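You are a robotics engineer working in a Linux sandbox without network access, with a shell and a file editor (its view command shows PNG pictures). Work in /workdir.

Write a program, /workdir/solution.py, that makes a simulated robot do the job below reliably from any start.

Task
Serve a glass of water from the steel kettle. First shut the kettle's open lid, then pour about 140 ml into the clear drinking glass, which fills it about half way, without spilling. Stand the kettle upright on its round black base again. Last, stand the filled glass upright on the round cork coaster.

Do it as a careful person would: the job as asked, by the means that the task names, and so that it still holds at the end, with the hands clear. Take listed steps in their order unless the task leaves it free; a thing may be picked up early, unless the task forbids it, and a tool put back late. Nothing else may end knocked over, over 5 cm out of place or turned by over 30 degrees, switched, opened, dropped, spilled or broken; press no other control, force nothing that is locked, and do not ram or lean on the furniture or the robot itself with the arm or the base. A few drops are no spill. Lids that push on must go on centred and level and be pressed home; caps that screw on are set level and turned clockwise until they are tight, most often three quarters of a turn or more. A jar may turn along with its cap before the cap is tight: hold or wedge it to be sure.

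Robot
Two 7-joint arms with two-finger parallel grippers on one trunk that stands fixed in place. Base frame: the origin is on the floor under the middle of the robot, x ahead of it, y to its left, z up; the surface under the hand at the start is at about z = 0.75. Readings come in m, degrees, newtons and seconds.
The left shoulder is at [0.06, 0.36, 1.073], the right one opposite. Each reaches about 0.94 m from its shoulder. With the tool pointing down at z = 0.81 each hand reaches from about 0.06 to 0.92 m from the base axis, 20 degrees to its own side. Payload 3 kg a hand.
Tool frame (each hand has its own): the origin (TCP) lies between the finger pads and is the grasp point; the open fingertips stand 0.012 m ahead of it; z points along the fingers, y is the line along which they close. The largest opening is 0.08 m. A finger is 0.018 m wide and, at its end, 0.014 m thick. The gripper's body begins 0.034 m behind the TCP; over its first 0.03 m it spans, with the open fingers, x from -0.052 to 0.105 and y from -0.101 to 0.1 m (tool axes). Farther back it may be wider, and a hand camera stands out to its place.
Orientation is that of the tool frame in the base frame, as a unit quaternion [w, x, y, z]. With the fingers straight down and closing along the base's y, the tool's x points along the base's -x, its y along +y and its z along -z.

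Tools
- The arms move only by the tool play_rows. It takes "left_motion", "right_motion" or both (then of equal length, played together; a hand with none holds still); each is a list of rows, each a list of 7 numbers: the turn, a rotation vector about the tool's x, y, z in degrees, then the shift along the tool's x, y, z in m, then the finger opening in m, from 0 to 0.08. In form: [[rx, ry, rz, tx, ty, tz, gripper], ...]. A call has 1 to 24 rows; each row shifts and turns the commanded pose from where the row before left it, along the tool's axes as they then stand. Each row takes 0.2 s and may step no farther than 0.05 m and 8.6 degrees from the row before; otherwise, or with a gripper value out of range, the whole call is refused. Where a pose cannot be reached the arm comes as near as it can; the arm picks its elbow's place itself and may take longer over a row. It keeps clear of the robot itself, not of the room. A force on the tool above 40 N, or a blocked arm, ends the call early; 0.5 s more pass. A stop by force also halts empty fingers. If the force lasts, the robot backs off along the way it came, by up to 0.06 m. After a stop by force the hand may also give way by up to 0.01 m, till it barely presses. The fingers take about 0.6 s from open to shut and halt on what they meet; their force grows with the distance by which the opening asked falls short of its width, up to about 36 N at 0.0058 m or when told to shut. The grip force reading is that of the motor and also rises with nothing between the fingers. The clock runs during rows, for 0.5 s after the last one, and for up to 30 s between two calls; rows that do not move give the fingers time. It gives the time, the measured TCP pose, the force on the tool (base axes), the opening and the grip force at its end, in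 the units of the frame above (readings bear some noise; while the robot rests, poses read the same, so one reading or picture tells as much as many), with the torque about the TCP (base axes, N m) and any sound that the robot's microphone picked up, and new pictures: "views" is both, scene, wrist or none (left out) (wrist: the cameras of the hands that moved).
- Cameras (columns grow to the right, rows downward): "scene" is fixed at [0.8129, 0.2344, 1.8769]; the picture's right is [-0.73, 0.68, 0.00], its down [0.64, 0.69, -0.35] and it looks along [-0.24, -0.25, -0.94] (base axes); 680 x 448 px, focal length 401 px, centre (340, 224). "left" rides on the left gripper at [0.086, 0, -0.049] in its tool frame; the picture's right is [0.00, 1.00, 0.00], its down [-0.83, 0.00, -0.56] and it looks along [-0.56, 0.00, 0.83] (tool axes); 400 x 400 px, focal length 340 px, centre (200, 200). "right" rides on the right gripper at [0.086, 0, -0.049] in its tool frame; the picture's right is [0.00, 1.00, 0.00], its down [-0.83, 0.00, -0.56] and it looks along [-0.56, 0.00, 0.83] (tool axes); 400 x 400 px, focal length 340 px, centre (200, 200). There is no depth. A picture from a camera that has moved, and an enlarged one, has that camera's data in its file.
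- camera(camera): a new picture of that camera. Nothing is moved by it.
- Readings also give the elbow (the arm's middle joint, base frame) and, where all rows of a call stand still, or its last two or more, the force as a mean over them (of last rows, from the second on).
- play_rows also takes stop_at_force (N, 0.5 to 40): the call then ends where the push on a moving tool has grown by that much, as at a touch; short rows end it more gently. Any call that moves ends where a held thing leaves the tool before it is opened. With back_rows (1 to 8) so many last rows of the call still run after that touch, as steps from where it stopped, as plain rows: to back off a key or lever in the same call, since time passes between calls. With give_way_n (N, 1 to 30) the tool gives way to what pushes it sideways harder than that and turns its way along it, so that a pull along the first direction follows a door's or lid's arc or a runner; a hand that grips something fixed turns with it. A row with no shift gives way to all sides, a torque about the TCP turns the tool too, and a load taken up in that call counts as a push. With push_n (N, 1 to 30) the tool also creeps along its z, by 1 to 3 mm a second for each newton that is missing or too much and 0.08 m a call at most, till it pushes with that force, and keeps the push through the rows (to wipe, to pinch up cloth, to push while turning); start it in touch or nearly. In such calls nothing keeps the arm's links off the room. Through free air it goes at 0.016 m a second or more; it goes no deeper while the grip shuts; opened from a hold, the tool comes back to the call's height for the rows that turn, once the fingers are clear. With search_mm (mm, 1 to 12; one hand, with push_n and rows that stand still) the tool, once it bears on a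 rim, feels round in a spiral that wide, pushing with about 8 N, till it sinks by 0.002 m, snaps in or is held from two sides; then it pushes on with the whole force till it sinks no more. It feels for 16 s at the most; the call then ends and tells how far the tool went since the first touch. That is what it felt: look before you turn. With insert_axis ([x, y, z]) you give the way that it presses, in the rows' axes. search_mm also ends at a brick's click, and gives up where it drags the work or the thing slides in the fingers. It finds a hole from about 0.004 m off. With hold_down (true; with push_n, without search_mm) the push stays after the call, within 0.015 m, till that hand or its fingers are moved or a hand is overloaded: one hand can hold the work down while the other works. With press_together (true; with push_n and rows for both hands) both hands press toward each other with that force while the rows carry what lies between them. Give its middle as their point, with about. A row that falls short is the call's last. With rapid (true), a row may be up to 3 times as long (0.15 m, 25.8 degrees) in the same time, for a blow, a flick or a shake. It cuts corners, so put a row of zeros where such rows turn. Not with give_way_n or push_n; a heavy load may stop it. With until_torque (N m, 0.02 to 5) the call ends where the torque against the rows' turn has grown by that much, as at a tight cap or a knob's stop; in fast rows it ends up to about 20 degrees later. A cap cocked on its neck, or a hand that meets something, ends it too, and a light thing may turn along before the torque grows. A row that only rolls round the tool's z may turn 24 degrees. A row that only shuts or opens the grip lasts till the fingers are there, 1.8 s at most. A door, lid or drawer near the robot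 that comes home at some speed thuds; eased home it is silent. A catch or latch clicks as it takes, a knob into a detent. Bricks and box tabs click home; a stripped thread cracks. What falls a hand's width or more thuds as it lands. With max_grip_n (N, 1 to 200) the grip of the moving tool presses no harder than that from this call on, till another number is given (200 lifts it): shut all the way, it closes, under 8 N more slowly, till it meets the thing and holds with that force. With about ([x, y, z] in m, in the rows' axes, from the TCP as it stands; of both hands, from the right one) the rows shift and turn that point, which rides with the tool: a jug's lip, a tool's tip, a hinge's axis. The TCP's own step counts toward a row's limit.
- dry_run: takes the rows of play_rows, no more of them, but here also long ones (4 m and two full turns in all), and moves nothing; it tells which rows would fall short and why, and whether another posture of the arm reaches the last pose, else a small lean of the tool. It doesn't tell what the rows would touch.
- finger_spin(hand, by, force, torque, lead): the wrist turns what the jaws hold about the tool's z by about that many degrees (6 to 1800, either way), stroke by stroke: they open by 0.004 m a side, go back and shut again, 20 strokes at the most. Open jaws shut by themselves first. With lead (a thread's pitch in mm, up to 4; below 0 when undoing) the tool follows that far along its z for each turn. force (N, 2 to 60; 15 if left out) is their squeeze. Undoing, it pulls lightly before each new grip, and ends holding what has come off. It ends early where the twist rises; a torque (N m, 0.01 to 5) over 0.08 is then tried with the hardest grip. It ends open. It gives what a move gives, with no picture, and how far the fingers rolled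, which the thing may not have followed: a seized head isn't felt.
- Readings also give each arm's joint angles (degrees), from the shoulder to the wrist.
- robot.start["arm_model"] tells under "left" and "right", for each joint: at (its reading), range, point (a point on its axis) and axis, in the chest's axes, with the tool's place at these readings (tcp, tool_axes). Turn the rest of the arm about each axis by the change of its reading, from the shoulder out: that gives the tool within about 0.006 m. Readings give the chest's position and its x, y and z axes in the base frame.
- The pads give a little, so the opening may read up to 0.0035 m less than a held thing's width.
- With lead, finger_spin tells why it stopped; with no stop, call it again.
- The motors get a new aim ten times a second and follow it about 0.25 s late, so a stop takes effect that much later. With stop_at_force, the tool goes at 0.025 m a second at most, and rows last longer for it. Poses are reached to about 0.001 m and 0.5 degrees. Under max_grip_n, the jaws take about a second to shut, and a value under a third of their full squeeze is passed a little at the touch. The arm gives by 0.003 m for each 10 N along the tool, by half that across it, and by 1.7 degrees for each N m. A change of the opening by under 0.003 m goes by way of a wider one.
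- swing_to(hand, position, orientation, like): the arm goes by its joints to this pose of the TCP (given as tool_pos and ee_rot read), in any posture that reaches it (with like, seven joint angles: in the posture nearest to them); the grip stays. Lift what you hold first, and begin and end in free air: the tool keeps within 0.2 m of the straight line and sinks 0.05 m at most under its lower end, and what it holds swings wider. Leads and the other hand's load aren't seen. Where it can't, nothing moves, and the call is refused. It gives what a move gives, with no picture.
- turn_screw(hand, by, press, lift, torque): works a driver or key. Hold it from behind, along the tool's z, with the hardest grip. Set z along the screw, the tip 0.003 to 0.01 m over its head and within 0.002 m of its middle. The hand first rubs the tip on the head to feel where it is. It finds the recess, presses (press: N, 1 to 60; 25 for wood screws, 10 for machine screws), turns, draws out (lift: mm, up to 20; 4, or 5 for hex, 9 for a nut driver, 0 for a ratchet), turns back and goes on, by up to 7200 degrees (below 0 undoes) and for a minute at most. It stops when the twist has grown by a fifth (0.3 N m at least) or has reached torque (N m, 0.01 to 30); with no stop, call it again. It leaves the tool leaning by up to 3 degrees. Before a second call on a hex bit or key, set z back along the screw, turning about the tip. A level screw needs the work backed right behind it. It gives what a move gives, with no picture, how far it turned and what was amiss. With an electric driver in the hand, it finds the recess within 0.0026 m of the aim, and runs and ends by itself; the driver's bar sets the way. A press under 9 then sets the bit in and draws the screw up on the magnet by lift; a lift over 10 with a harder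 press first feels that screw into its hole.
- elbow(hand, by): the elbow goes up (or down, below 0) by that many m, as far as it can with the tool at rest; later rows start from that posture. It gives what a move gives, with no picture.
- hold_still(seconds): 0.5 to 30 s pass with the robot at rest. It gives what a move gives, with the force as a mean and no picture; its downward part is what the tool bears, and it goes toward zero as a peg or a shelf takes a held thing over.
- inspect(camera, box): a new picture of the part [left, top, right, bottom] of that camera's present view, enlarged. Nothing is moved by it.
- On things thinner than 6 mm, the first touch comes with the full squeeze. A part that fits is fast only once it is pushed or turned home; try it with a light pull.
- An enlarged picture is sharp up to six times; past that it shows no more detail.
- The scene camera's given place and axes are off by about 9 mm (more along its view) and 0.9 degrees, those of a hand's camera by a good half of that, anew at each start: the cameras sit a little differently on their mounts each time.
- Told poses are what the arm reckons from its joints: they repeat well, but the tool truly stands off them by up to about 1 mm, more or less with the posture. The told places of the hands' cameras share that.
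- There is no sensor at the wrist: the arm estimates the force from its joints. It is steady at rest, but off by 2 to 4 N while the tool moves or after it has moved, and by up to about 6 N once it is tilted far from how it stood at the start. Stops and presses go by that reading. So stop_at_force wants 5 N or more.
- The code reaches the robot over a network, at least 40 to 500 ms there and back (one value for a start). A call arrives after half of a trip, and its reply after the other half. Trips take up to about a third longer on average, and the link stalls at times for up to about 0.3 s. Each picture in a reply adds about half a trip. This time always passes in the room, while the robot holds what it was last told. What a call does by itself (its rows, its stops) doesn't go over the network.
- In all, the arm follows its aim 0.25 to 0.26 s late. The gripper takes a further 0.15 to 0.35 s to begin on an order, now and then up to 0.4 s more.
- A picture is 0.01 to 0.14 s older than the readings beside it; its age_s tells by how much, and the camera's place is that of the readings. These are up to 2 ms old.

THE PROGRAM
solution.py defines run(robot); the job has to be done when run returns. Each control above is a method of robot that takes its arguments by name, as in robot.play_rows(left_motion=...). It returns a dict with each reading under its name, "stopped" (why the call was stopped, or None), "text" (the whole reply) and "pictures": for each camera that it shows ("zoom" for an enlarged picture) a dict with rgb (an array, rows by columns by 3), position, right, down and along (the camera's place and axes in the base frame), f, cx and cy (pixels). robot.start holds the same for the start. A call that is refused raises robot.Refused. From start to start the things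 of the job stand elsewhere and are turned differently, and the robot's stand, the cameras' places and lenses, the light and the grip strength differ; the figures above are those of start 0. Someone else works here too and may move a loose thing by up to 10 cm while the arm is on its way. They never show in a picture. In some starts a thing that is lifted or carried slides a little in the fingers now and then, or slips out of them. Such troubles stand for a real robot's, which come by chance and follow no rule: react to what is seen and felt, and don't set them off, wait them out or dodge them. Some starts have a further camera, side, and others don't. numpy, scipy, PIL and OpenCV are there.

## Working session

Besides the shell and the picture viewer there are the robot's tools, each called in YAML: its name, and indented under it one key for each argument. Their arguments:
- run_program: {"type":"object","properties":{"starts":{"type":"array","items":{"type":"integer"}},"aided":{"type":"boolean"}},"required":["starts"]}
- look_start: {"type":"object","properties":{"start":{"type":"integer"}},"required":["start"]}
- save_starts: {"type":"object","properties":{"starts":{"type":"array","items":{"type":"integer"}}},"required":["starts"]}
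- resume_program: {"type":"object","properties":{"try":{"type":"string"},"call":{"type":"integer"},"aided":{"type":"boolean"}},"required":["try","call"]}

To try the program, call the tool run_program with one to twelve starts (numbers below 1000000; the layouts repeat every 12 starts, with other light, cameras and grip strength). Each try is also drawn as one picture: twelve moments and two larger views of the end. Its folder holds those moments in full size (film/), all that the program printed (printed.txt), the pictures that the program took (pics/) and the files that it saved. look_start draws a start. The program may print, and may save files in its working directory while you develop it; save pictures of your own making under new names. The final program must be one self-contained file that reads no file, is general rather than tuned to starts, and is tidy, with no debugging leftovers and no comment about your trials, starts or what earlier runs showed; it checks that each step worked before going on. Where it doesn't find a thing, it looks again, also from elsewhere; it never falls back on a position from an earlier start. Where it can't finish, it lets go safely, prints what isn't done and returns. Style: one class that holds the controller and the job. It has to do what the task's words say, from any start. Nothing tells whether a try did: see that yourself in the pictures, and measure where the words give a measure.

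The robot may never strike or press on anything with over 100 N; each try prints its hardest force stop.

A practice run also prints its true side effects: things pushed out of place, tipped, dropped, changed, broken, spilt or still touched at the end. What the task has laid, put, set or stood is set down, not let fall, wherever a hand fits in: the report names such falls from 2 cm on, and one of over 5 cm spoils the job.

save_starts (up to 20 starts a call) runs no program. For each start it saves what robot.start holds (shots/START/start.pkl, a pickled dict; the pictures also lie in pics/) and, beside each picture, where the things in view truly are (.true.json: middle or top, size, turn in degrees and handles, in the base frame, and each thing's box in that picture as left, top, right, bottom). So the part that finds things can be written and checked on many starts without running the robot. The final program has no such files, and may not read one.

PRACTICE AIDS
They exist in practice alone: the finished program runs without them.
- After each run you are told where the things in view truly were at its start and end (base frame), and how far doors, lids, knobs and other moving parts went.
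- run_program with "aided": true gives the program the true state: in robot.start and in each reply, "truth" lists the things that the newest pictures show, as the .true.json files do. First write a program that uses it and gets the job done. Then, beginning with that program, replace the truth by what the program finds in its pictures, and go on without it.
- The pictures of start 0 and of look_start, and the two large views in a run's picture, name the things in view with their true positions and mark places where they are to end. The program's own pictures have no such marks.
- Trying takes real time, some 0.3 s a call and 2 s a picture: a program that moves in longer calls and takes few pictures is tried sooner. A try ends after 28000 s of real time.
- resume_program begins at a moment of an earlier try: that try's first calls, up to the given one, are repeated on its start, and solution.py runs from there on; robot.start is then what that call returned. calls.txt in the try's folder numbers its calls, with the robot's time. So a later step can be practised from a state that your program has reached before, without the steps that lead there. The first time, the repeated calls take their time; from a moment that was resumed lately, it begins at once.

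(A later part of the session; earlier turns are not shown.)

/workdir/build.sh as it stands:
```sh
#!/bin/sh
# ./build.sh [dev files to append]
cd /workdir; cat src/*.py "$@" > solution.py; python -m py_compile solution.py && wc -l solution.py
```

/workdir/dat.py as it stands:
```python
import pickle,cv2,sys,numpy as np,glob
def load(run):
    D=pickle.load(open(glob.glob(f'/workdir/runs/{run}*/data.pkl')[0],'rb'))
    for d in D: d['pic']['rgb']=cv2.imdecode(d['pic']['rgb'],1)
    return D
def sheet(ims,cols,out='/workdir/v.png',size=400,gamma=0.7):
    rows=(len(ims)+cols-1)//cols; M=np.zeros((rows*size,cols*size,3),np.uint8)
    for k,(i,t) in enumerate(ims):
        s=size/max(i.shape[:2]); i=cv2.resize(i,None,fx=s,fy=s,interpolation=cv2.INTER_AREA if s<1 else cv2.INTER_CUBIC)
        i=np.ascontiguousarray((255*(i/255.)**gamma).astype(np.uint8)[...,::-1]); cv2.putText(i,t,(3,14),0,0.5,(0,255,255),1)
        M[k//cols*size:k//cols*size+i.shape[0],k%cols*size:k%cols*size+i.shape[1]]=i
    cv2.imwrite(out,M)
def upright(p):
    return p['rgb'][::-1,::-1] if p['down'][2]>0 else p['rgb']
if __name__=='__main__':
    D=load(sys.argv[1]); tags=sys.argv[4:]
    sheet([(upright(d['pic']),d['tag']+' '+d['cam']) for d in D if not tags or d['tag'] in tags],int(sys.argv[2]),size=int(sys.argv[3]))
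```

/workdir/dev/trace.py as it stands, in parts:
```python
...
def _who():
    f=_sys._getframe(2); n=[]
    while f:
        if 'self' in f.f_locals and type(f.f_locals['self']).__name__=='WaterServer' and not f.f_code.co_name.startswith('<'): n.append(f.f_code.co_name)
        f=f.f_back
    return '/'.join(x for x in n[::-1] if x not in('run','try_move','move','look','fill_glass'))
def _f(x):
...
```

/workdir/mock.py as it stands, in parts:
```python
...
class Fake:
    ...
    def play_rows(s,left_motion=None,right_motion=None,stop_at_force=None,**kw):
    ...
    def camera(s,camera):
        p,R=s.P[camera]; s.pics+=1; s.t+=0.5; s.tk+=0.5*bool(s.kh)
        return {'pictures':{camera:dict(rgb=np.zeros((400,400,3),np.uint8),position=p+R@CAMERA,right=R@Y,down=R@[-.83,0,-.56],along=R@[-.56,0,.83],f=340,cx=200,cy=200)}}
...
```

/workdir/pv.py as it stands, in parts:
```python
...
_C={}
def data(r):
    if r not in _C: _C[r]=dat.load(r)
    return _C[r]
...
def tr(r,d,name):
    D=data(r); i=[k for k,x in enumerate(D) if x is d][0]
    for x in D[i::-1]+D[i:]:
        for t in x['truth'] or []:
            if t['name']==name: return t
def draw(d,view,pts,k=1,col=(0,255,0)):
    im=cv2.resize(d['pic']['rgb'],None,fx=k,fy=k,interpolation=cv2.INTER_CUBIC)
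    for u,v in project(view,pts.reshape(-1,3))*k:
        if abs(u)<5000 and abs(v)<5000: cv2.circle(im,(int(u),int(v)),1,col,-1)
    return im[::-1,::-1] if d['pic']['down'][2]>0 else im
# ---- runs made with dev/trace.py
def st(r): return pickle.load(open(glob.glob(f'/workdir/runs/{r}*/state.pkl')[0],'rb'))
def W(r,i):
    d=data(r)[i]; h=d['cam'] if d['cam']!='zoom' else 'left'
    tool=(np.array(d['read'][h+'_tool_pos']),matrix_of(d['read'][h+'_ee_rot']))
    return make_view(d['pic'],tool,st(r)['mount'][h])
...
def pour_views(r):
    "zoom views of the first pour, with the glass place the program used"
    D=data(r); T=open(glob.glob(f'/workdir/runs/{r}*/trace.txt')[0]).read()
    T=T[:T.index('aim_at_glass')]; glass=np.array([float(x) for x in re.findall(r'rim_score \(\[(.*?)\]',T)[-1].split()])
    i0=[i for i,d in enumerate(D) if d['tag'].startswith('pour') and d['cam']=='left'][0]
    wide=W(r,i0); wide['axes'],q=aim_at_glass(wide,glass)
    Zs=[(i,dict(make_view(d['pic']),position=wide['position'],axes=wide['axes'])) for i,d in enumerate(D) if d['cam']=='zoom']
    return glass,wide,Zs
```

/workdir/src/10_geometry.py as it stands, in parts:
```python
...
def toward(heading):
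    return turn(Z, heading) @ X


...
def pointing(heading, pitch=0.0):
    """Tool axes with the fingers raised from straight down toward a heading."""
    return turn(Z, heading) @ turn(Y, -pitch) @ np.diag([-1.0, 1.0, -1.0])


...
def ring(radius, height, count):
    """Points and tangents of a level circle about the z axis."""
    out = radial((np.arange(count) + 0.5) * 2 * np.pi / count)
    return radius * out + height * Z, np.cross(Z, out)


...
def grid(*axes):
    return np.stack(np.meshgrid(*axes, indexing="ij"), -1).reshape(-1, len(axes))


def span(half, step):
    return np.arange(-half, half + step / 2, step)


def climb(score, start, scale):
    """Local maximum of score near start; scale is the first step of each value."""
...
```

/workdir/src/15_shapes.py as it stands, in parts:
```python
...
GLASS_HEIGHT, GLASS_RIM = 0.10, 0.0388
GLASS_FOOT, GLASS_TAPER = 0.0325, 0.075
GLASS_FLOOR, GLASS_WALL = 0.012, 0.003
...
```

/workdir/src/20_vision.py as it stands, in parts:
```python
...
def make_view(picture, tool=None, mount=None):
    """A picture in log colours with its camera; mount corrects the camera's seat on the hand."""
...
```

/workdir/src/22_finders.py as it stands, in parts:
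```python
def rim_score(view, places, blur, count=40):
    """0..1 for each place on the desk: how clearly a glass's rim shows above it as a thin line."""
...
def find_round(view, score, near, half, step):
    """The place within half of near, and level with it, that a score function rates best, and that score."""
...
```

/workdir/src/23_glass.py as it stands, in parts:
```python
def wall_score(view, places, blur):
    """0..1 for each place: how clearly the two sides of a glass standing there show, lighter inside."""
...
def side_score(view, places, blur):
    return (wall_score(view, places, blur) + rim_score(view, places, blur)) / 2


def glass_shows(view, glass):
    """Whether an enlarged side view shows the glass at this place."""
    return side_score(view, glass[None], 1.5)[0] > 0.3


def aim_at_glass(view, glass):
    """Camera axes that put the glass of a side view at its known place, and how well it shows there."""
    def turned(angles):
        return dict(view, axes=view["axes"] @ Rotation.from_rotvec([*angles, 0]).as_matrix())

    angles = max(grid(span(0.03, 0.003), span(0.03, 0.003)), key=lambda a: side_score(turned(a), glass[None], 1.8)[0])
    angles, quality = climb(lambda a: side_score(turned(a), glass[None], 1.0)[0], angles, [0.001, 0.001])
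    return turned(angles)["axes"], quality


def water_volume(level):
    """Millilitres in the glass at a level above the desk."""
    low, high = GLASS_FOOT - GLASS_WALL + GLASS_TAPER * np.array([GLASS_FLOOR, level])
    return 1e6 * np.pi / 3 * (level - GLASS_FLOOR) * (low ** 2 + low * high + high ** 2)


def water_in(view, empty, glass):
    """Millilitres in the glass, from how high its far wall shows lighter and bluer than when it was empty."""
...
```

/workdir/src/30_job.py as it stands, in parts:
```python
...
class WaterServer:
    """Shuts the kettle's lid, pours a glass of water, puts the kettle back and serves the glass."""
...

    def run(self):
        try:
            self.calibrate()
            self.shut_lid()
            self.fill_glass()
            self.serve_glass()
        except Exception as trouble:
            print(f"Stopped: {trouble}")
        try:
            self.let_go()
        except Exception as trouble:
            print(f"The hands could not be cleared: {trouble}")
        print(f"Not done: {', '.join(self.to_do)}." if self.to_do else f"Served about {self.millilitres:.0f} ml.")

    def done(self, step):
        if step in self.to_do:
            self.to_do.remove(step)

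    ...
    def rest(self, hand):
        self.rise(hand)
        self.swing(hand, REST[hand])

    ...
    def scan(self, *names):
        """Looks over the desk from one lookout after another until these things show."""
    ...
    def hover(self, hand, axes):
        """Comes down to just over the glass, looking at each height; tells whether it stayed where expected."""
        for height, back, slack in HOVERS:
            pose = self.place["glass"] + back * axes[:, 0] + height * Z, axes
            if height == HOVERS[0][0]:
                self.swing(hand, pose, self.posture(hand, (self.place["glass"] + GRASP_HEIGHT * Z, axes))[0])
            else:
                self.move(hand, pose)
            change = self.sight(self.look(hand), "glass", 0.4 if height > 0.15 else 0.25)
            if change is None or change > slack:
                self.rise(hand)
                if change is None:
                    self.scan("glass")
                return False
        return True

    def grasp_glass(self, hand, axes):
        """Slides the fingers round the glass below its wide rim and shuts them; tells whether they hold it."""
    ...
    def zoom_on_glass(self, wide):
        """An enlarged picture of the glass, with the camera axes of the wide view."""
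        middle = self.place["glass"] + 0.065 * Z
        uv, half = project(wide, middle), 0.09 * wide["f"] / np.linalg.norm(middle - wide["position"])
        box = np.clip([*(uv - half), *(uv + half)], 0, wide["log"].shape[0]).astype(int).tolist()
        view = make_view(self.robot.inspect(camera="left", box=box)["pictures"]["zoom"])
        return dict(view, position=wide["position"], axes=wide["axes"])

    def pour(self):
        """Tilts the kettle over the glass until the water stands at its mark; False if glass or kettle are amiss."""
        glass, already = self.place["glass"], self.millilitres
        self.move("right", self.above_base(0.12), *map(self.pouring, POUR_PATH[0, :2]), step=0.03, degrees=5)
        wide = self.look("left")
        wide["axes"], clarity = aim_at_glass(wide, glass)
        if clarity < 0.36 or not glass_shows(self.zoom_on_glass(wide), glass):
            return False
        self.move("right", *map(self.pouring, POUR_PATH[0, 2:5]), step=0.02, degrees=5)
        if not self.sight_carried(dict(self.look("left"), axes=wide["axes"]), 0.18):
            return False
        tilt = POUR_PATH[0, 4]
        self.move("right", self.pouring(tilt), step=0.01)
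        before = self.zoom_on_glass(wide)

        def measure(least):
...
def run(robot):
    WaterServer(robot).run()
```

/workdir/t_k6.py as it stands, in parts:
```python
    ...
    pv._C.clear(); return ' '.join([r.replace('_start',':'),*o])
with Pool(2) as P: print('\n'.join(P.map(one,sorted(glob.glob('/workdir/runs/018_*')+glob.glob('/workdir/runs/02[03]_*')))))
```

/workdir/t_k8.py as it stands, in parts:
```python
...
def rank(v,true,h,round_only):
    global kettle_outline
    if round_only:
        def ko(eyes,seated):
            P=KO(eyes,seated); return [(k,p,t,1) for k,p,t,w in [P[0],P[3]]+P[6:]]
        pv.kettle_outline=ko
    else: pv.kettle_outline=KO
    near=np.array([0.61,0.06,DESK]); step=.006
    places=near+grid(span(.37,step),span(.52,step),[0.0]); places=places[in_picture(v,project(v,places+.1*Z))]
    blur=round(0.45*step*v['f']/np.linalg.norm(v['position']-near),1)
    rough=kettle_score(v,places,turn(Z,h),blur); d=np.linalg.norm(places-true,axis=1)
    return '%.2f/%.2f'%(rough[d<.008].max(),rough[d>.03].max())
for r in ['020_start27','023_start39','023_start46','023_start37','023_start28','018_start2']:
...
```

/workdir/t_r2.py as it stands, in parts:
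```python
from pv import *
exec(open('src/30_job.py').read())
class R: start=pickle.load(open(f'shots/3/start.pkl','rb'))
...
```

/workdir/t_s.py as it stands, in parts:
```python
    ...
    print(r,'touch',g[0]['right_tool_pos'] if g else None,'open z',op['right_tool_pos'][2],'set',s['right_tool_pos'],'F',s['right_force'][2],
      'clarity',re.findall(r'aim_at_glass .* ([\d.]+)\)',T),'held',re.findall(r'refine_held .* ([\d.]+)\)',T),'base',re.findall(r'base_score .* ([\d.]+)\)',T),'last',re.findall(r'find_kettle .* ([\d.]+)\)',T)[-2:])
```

```bash
cd /workdir && cat > t_hv.py <<'E'
import glob,re,sys,numpy as np
V={}
for pre in sys.argv[1:]:
  for path in sorted(glob.glob(f'/workdir/runs/{pre}*/trace.txt')):
    L=open(path).read().split('\n'); true=None
    for i,l in enumerate(L):
        m=re.search(r'TRUE glass \(\(([-\d.]+), ([-\d.]+)',l)
        if m: true=np.array([float(m.group(1)),float(m.group(2))])
        if re.search(r'pic\d+ \w+ \S*hover( |$)',l):
            z=float(re.search(r'\[.*?, .*?, (.*?)\]',L[i-1]).group(1)); m=re.search(r'\(\[ *(\S+) +(\S+).*\] ([\d.]+)',L[i+1])
            e=np.linalg.norm(true-[float(m.group(1)),float(m.group(2))]); V.setdefault(round(z,2) if abs(z-.875)>.01 else .875,[]).append((float(m.group(3)),round(1000*e,1),path.split('/')[-2].replace('_start',':')))
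for z,v in V.items():
    v.sort(); print(z,len(v),'max err of good',max(x[1] for x in v if x[0]>.35),*['%.2f/%.0f(%s)'%x for x in v[:8]])
E
python t_hv.py 018 020 023; grep -E "TRUE (glass|coaster)" runs/023_start36/trace.txt | cut -c1-150 | head -8; grep -B3 -A8 "centre_on_coaster" runs/020_start8/trace.txt | cut -c1-170 | head -24
```

```text
1.01 81 max err of good 3.2 0.47/1(018:2) 0.52/2(020:3) 0.55/3(020:35) 0.55/2(018:3) 0.59/0(023:39) 0.60/2(020:26) 0.60/1(023:38) 0.62/1(020:26)
0.93 81 max err of good 2.9 0.51/1(018:2) 0.54/2(020:26) 0.57/2(020:26) 0.58/2(020:35) 0.58/2(023:38) 0.60/2(020:35) 0.62/2(023:35) 0.66/2(020:3)
0.875 82 max err of good 7.7 0.16/77(023:36) 0.19/141(018:3) 0.20/134(023:39) 0.23/133(020:26) 0.25/79(020:35) 0.27/2(023:38) 0.31/13(020:27) 0.33/16(018:13)
1.02 1 max err of good 4.3 0.72/4(018:8)
0.94 1 max err of good 5.2 0.49/5(018:8)
   3.1 #3 pic0 left calibrate  TRUE kettle ((0.832, 0.058, 0.858), 0, -93.0) TRUE glass ((0.755, 0.38, 0.8), 0, None)
  44.4 #35 pic12 left bring_glass/hover  TRUE glass ((0.723, 0.295, 0.8), 0, None)
  72.8 #58 pic17 left bring_glass  TRUE glass ((0.645, 0.244, 0.8), 0, None)
  84.9 #66 pic19 right take_kettle/face_handle  TRUE coaster ((0.35, -0.117, 0.753), 0, None)
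 180.5 #144 pic44 left serve_glass/bring_glass/centre_on_coaster  TRUE glass ((0.353, -0.119, 0.818), 0, None)
 181.6 #146 pic45 left serve_glass/bring_glass/centre_on_coaster  TRUE glass ((0.35, -0.117, 0.819), 0, None)
 188.5 #151 pic46 left serve_glass/bring_glass  TRUE glass ((0.35, -0.117, 0.806), 0, None)
 163.8 #126 play_ l serve_glass/bring_glass/carry_glass/shift_glass [0.4652, -0.0656, 0.8408] F [-0.1, 0.3, -4.3] w 0.076 
 164.9 #127 play_ l serve_glass/bring_glass/carry_glass/shift_glass [0.4647, -0.0956, 0.8407] F [0.1, 0.5, -3.4] w 0.076 
 165.7 #128 play_ l serve_glass/bring_glass/carry_glass/shift_glass [0.4649, -0.1087, 0.8411] F [0.4, -0.2, -4.4] w 0.076 
 165.7 #129 pic41 left serve_glass/bring_glass/centre_on_coaster  TRUE glass ((0.466, -0.109, 0.821), 0, None)
 165.7       find_round cork_score ([ 0.4629 -0.1072  0.75  ] 0.269)
 168.6 #130 play_ l serve_glass/bring_glass/set_glass_down [0.4651, -0.1088, 0.8267] F [1.0, -0.9, -2.6] w 0.076 STOP stopped in row 9 (left hand): the force on the tool 
 169.9 #131 play_ l serve_glass/bring_glass/set_glass_down/release_glass/grip [0.4652, -0.1088, 0.8268] F [1.1, -0.5, 0.1] w 0.08 
 171.8 #132 play_ l serve_glass/bring_glass/set_glass_down/release_glass [0.4192, -0.109, 0.8263] F [0.3, 0.6, -0.1] w 0.08 
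 173.0 #133 play_ l serve_glass/bring_glass/set_glass_down/release_glass/rise [0.4199, -0.1087, 0.94] F [-0.1, -0.4, 1.0] w 0.08 
 173.0 #134 pic42 left serve_glass/bring_glass  TRUE glass ((0.466, -0.109, 0.806), 0, None)
 173.0       find_round cork_score ([ 0.4628 -0.1077  0.75  ] 0.368)
 173.0       find_round rim_score ([ 0.466 -0.109  0.756] 0.699)
```

```bash
cd /workdir && cat > t_hv2.py <<'E'
from pv import *
import pv
def third(r):
    D=data(r); return [i for i,d in enumerate(D) if d['tag'].endswith('hover') and abs(d['read'][d['cam']+'_tool_pos'][2]-.875)<.01]
if __name__=='__main__':
  ims=[]
  for r in ['023_start38','020_start27','018_start13','020_start35','023_start46']:
    for i in third(r):
        d=data(r)[i]; v=W(r,i); t=np.array(tr(r,d,'glass')['centre'])-[0,0,.05]
        p,q=find_round(v,rim_score,t,(.12,.12),.0015)
        if q<.36 or r[-2:]=='46': ims.append((draw(d,v,p+ring(GLASS_RIM,GLASS_HEIGHT,40)[0]),'%s %.2f %.2f'%(r[-7:],q,rim_score(v,t[None],.8)[0])))
  sheet(ims[:6],3,size=400)
E
python t_hv2.py
```

```text
(no output)
```

View /workdir/v.png

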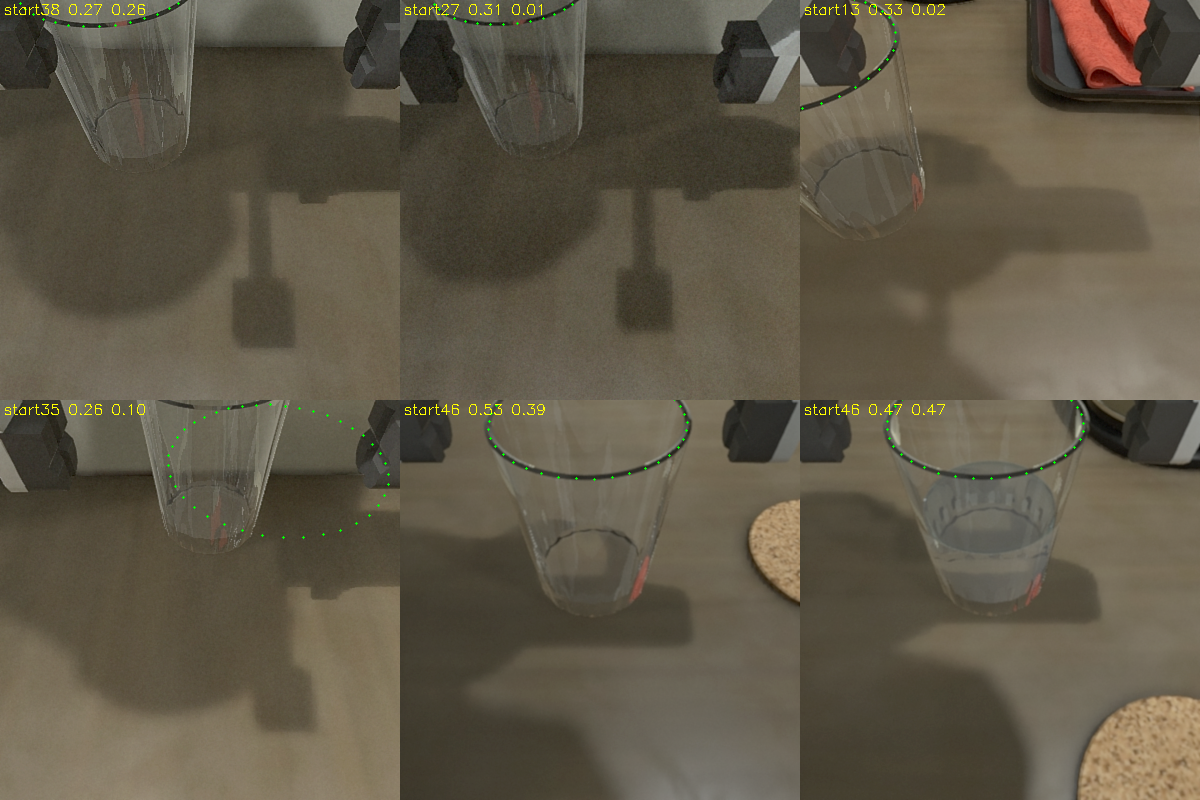

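```bash
cd /workdir && python - <<'E'
s=open('src/30_job.py').read()
s=s.replace('"glass", 0.4 if height > 0.15 else 0.25)','"glass", 0.36)')
old=s[s.index('    def run(self):'):s.index('    def done(')]
new='''    def run(self):
        all(self.attempt(step) or self.attempt(step)
            for step in (self.calibrate, self.shut_lid, self.fill_glass, self.serve_glass, self.let_go))
        print(f"Not done: {', '.join(self.to_do)}." if self.to_do else f"Served about {self.millilitres:.0f} ml.")

    def attempt(self, step):
        """Tells whether a step went through; if it didn't, the hands let go."""
        try:
            step()
            return True
        except Exception as trouble:
            print(f"{step.__name__} was broken off: {trouble}")
        if step != self.let_go:
            self.attempt(self.let_go)
        return False

'''
new=new.replace('''        all(self.attempt(step) or self.attempt(step)
            for step in (self.calibrate, self.shut_lid, self.fill_glass, self.serve_glass, self.let_go))
''','''        for step in (self.calibrate, self.shut_lid, self.fill_glass, self.serve_glass, self.let_go):
            if not (self.attempt(step) or self.attempt(step)):
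                break
''')
s=s.replace(old,new)
open('src/30_job.py','w').write(s)
s=open('dev/trace.py').read()
s=s.replace("not in('run',","not in('run','attempt',")
open('dev/trace.py','w').write(s)
E
cat > t_lv.py <<'E'
from pv import *
import pv
from scipy.optimize import brentq
ims=[]
for path in sorted(sum([glob.glob(f'/workdir/runs/{p}*') for p in sys.argv[1:]],[])):
    r=path.split('/')[-1]
    if 'aim_at_glass' not in open(path+'/trace.txt').read(): continue
    glass,wide,Zs=pour_views(r); i,v=Zs[-1]; ml=water_in(v,Zs[1][1],glass); lv=brentq(lambda l:water_volume(l)-ml,.012,.1)
    pts=glass+ring(GLASS_FOOT-GLASS_WALL+GLASS_TAPER*lv,lv,16)[0]
    ims.append((draw(data(r)[i],v,pts),'%s %d'%(r.replace('_start',':'),ml))); pv._C.clear()
sheet(ims,6,size=260)
E
python t_lv.py 020 023
```

```text
(no output)
```

View /workdir/v.png

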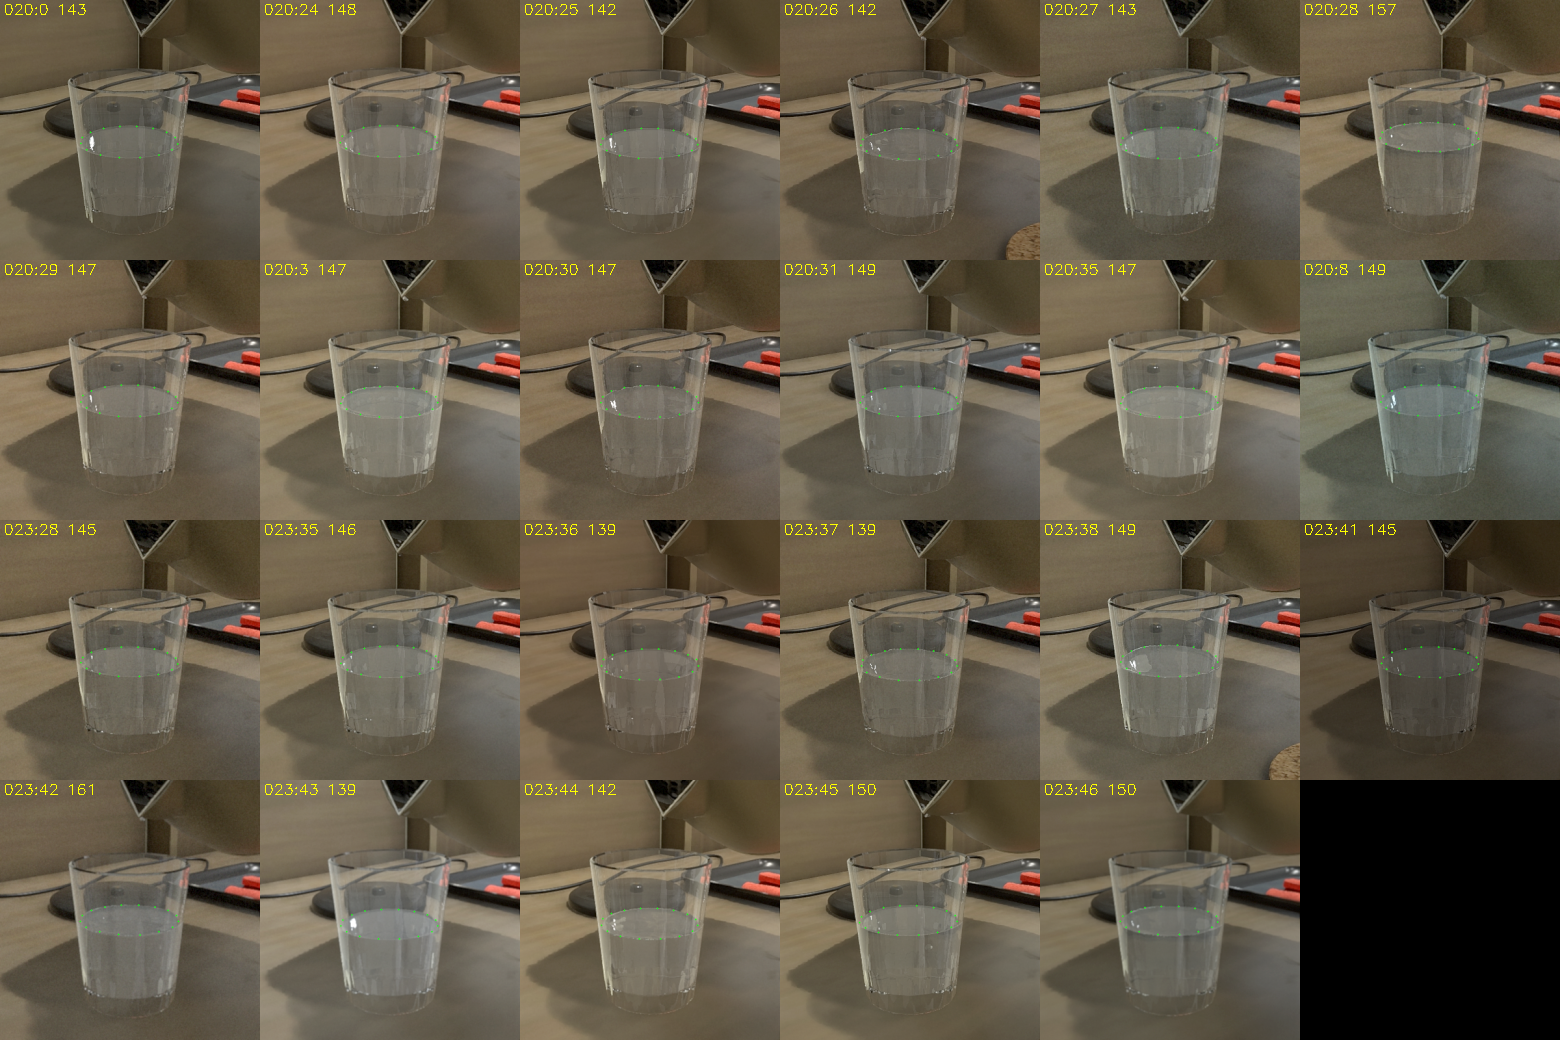

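```bash
cd /workdir && cat > t_aim.py <<'E'
from pv import *
import pv
from multiprocessing import Pool
def one(path):
    r=path.split('/')[-1]; T=open(path+'/trace.txt').read()
    if 'aim_at_glass' not in T: return ''
    glass,wide,Zs=pour_views(r); D=data(r); i0=[i for i,d in enumerate(D) if d['tag'].startswith('pour') and d['cam']=='left'][0]; raw=W(r,i0)
    true=np.array(tr(r,D[i0],'glass')['centre'])-[0,0,.05]
    a=np.degrees(Rotation.from_matrix(raw['axes'].T@wide['axes']).as_rotvec())
    z=Zs[0][1]; ax,q=aim_at_glass(z,glass); b=np.degrees(Rotation.from_matrix(z['axes'].T@ax).as_rotvec())
    ml=water_in(Zs[-1][1],Zs[1][1],glass); ml2=water_in(dict(Zs[-1][1],axes=ax),dict(Zs[1][1],axes=ax),glass)
    pv._C.clear()
    return '%s on %s off %.2f aim %s zoom %s q %.2f->%.2f ml %s %.0f %.0f'%(r.replace('_start',':'),re.findall(r'aim_at_glass .* ([\d.]+)\)',T)[0],side_score(wide,glass[None],1.0)[0],a[:2].round(2),b[:2].round(2),side_score(z,glass[None],1.0)[0],q,re.findall(r'water_in +([\d]+)',T)[-1],ml,ml2)
with Pool(2) as P: print('\n'.join(P.map(one,sorted(glob.glob('/workdir/runs/02[03]_*')))))
E
python t_aim.py
```

```text
020:0 on 0.636 off 0.64 aim [0.36 0.  ] zoom [-0.06  0.03] q 0.63->0.65 ml 143 144 146
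020:24 on 0.571 off 0.57 aim [ 0.28 -0.11] zoom [0.01 0.08] q 0.64->0.67 ml 148 148 147
020:25 on 0.607 off 0.61 aim [-0.32 -0.27] zoom [-0.06  0.06] q 0.61->0.63 ml 142 142 144
020:26 on 0.611 off 0.61 aim [-0.2  -0.46] zoom [-0.08  0.04] q 0.64->0.67 ml 142 142 143
020:27 on 0.625 off 0.62 aim [-0.05 -0.73] zoom [0.06 0.08] q 0.66->0.68 ml 143 143 142
020:28 on 0.576 off 0.58 aim [ 0.03 -0.06] zoom [-0.03 -0.1 ] q 0.64->0.67 ml 157 157 158
020:29 on 0.596 off 0.60 aim [ 0.68 -0.09] zoom [-0.08  0.06] q 0.61->0.64 ml 147 147 149
020:3 on 0.567 off 0.58 aim [-0.38 -0.42] zoom [-0.07 -0.07] q 0.65->0.67 ml 150 147 148
020:30 on 0.597 off 0.60 aim [0.34 0.15] zoom [-0.09  0.06] q 0.61->0.63 ml 147 147 150
020:31 on 0.560 off 0.56 aim [-0.14 -0.11] zoom [ 0.05 -0.  ] q 0.67->0.68 ml 147 149 148
020:35 on 0.577 off 0.58 aim [-0.38 -0.42] zoom [-0.07 -0.07] q 0.65->0.67 ml 145 147 148
020:8 on 0.629 off 0.63 aim [ 0.29 -0.12] zoom [-0.1  -0.02] q 0.65->0.69 ml 149 149 151
023:28 on 0.563 off 0.56 aim [-0.03 -0.14] zoom [ 0.02 -0.05] q 0.65->0.66 ml 145 146 146
023:35 on 0.581 off 0.58 aim [-0.39 -0.25] zoom [-0.02 -0.06] q 0.63->0.65 ml 146 147 147
023:36 on 0.588 off 0.59 aim [ 0.31 -0.13] zoom [ 0.01 -0.04] q 0.68->0.69 ml 139 139 139
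023:37 on 0.616 off 0.62 aim [0.2  0.07] zoom [-0.02  0.04] q 0.64->0.66 ml 139 139 139
023:38 on 0.632 off 0.63 aim [ 0.06 -0.1 ] zoom [-0.02  0.01] q 0.68->0.69 ml 150 149 150

023:41 on 0.602 off 0.60 aim [-0.18 -0.16] zoom [-0.15  0.06] q 0.58->0.64 ml 145 146 148
023:42 on 0.498 off 0.57 aim [-0.19 -0.41] zoom [ 0.06 -0.  ] q 0.66->0.68 ml 150 161 159
023:43 on 0.582 off 0.58 aim [ 0.12 -0.21] zoom [-0.02  0.01] q 0.62->0.63 ml 139 139 139
023:44 on 0.597 off 0.60 aim [ 0.3  -0.25] zoom [0.05 0.03] q 0.65->0.66 ml 142 142 141
023:45 on 0.613 off 0.60 aim [ 0.36 -0.3 ] zoom [-0.02  0.14] q 0.60->0.69 ml 148 150 150
023:46 on 0.556 off 0.56 aim [0.38 0.07] zoom [-0.07  0.01] q 0.58->0.61 ml 149 150 151
```

```bash
cd /workdir && python - <<'E'
s=open('src/23_glass.py').read()
old=s[s.index('def aim_at_glass'):s.index('def water_volume')]
new='''def aim_at_glass(view, glass):
    """Camera axes that put the glass of an enlarged side view at its known place, and how well it shows there."""
    def turned(angles):
        return dict(view, axes=view["axes"] @ Rotation.from_rotvec([*angles, 0]).as_matrix())

    def score(angles, blur=1.0):
        return side_score(turned(angles), glass[None], blur)[0]

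    starts = sorted(grid(span(0.03, 0.002), span(0.03, 0.002)), key=lambda angles: -score(angles, 2.0))[:6]
    angles, quality = max((climb(score, start, [0.001, 0.001]) for start in starts), key=lambda found: found[1])
    return turned(angles)["axes"], quality


'''
s=s.replace(old,new); open('src/23_glass.py','w').write(s)
s=open('src/30_job.py').read()
s=s.replace('''        wide["axes"], clarity = aim_at_glass(wide, glass)
        if clarity < 0.36 or not glass_shows(self.zoom_on_glass(wide), glass):
''','''        wide["axes"], clarity = aim_at_glass(self.zoom_on_glass(wide), glass)
        if clarity < 0.45:
''')
open('src/30_job.py','w').write(s)
s=open('pv.py').read()
s=s.replace("wide=W(r,i0); wide['axes'],q=aim_at_glass(wide,glass)","wide=W(r,i0); wide['axes'],wide['q']=aim_at_glass(dict(make_view([d for d in D if d['cam']=='zoom'][0]['pic']),position=wide['position'],axes=wide['axes']),glass)")
open('pv.py','w').write(s)
E
cat > t_aim.py <<'E'
from pv import *
import pv
from multiprocessing import Pool
def one(path):
    r=path.split('/')[-1]; T=open(path+'/trace.txt').read()
    if 'aim_at_glass' not in T: return '-'
    t=time.time(); glass,wide,Zs=pour_views(r); t=time.time()-t
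    ml=water_in(Zs[-1][1],Zs[1][1],glass); bad=max(aim_at_glass(Zs[0][1],glass+.04*toward(h))[1] for h in (-45,45,135,225))
    pv._C.clear()
    return '%s q %.2f bad %.2f ml %s %.0f'%(r.replace('_start',':'),wide['q'],bad,re.findall(r'water_in +([\d]+)',T)[-1],ml)
with Pool(2) as P: print('\n'.join(P.map(one,sorted(glob.glob('/workdir/runs/018_*')+glob.glob('/workdir/runs/02[03]_*')))))
E
time python t_aim.py | paste - - -
```

```text
-	018:10 q 0.63 bad 0.43 ml 133 133	018:11 q 0.68 bad 0.45 ml 131 139
018:13 q 0.67 bad 0.47 ml 143 151	018:2 q 0.66 bad 0.45 ml 132 134	-
018:5 q 0.65 bad 0.40 ml 146 147	018:6 q 0.63 bad 0.47 ml 139 153	018:7 q 0.64 bad 0.44 ml 139 141
018:8 q 0.69 bad 0.49 ml 133 133	020:0 q 0.66 bad 0.44 ml 143 147	020:24 q 0.67 bad 0.52 ml 148 147
020:25 q 0.63 bad 0.48 ml 142 143	020:26 q 0.68 bad 0.47 ml 142 143	020:27 q 0.68 bad 0.46 ml 143 146
020:28 q 0.67 bad 0.47 ml 157 158	020:29 q 0.64 bad 0.47 ml 147 149	020:3 q 0.67 bad 0.44 ml 150 148
020:30 q 0.63 bad 0.50 ml 147 149	020:31 q 0.68 bad 0.49 ml 147 148	020:35 q 0.67 bad 0.44 ml 145 148
020:8 q 0.69 bad 0.47 ml 149 151	023:28 q 0.66 bad 0.47 ml 145 146	023:35 q 0.65 bad 0.48 ml 146 147
023:36 q 0.69 bad 0.43 ml 139 139	023:37 q 0.66 bad 0.48 ml 139 139	023:38 q 0.69 bad 0.45 ml 150 150
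-	023:41 q 0.64 bad 0.44 ml 145 148	023:42 q 0.68 bad 0.46 ml 150 159
023:43 q 0.63 bad 0.44 ml 139 139	023:44 q 0.66 bad 0.44 ml 142 141	023:45 q 0.69 bad 0.45 ml 148 150
023:46 q 0.61 bad 0.44 ml 149 151		
real	1m27.301s
user	2m13.557s
sys	0m0.951s
```

```bash
cd /workdir && ls -d runs/019*; cat runs/019*/printed.txt | head; cat > t_aim2.py <<'E'
from pv import *
import pv
from multiprocessing import Pool
def one(path):
    r=path.split('/')[-1]; T=open(path+'/trace.txt').read()
    if 'aim_at_glass' not in T: return '-'
    glass,wide,Zs=pour_views(r); z=Zs[0][1]; o=[]
    for g in [glass]+[glass+.04*toward(h) for h in (-45,135,45)]:
        v=dict(z,axes=aim_at_glass(z,g)[0]); o.append('%.2f/%.2f'%(rim_score(v,g[None],1.0)[0],wall_score(v,g[None],1.0)[0]))
    pv._C.clear(); return r.replace('_start',':')+' '+' '.join(o)
with Pool(2) as P: print('\n'.join(P.map(one,sorted(glob.glob('/workdir/runs/02[03]_*'))[::2])))
E
python t_aim2.py | paste - -
```

```text
runs/019_start6
[0.4199, 0.1951, 1.0416] [0.819, 0.0, -0.573, 0.0] None
020:0 0.49/0.83 0.34/0.48 0.41/0.47 0.30/0.14	020:25 0.55/0.71 0.44/0.52 0.41/0.43 0.22/0.11
020:27 0.56/0.80 0.48/0.43 0.44/0.47 0.32/0.21	020:29 0.51/0.77 0.50/0.44 0.45/0.43 0.32/0.15
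020:30 0.56/0.70 0.49/0.52 0.40/0.41 0.33/0.17	020:35 0.56/0.78 0.43/0.45 0.40/0.40 0.36/0.15
023:28 0.55/0.77 0.42/0.52 0.41/0.46 0.23/0.14	023:36 0.59/0.78 0.37/0.49 0.44/0.37 0.22/0.12
023:38 0.61/0.76 0.39/0.51 0.44/0.43 0.24/0.20	023:41 0.55/0.74 0.37/0.51 0.41/0.41 0.23/0.18
023:43 0.46/0.79 0.40/0.48 0.38/0.41 0.21/0.14	023:45 0.57/0.81 0.42/0.47 0.44/0.46 0.21/0.21
```

```bash
cd /workdir; tail -22 runs/019_start6/solution.py; cat runs/019_start6/calls.txt | tail -5; cat > t_z7.py <<'E'
from pv import *
from scipy.optimize import brentq
ims=[]
for r in ['018_start6','023_start42']:
    glass,wide,Zs=pour_views(r); i,v=Zs[-1]; ml=water_in(v,Zs[1][1],glass); lv=brentq(lambda l:water_volume(l)-ml,.012,.1)
    pts=glass+np.vstack([ring(GLASS_FOOT-GLASS_WALL+GLASS_TAPER*lv,lv,24)[0],ring(GLASS_RIM,.1,24)[0],ring(GLASS_FOOT,0,24)[0],ring(.0304,.012,24)[0]])
    ims.append((draw(data(r)[i],v,pts,2),'%s %d'%(r,ml)))
sheet(ims,2,size=800)
E
python t_z7.py
```

```text
def run(robot):
    robot.play_rows(left_motion=[[0,0,0,0,0,-0.02,0]]*10)
    robot.play_rows(left_motion=[[0,0,0,0.02,0,0,0]]*2)
    o=robot.play_rows(left_motion=[[0,5,0,0,0,0,0]]*22)
    print(o['left_tool_pos'],o['left_ee_rot'],o['stopped'])
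    robot.hold_still(seconds=4)
118 146.2 s play_rows
119 148.7 s play_rows
120 149.8 s play_rows
121 154.8 s play_rows
122 159.3 s hold_still
```

View /workdir/v.png

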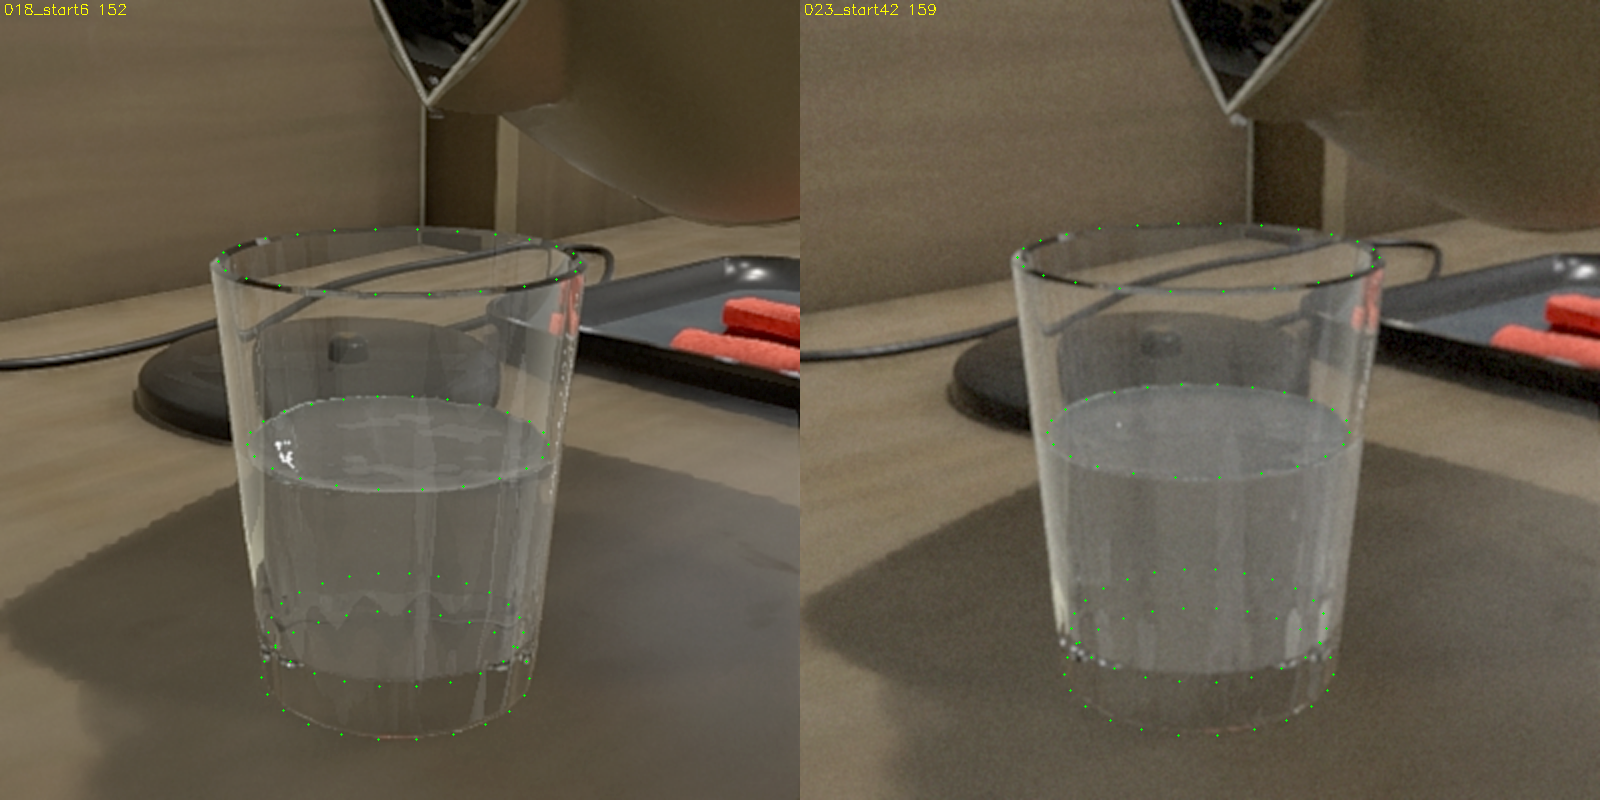

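```bash
cd /workdir && python - <<'E'
s=open('src/30_job.py').read()
s=s.replace("if clarity < 0.45:","if clarity < 0.52:")
open('src/30_job.py','w').write(s)
E
cat > dev/tip.py <<'E'


def _tip(self):
    self.rest("right"); self.scan("coaster"); axes=pointing(0)
    while not (self.hover("left",axes) and self.grasp_glass("left",axes)): pass
    r=self.robot; print('read %.1f'%self.millilitres)
    r.play_rows(left_motion=[[0,0,0,0,0,-0.02,0]]*10); r.play_rows(left_motion=[[0,0,0,0.02,0,0,0]]*2)
    o=r.play_rows(left_motion=[[0,5.5,0,0,0,0,0]]*22); print(o['left_ee_rot'],o['left_grip_width'],o['stopped'])
    r.hold_still(seconds=6); r.camera(camera='left'); raise SystemExit
WaterServer.serve_glass=_tip
_run=run
def run(robot):
    global TARGET_ML
    TARGET_ML=[90,140,140,190][int(robot.start['pictures']['left']['rgb'].sum())%4]
    try: _run(robot)
    except SystemExit: pass
E
./build.sh dev/trace.py dev/tip.py
```

```text
1233 solution.py
```

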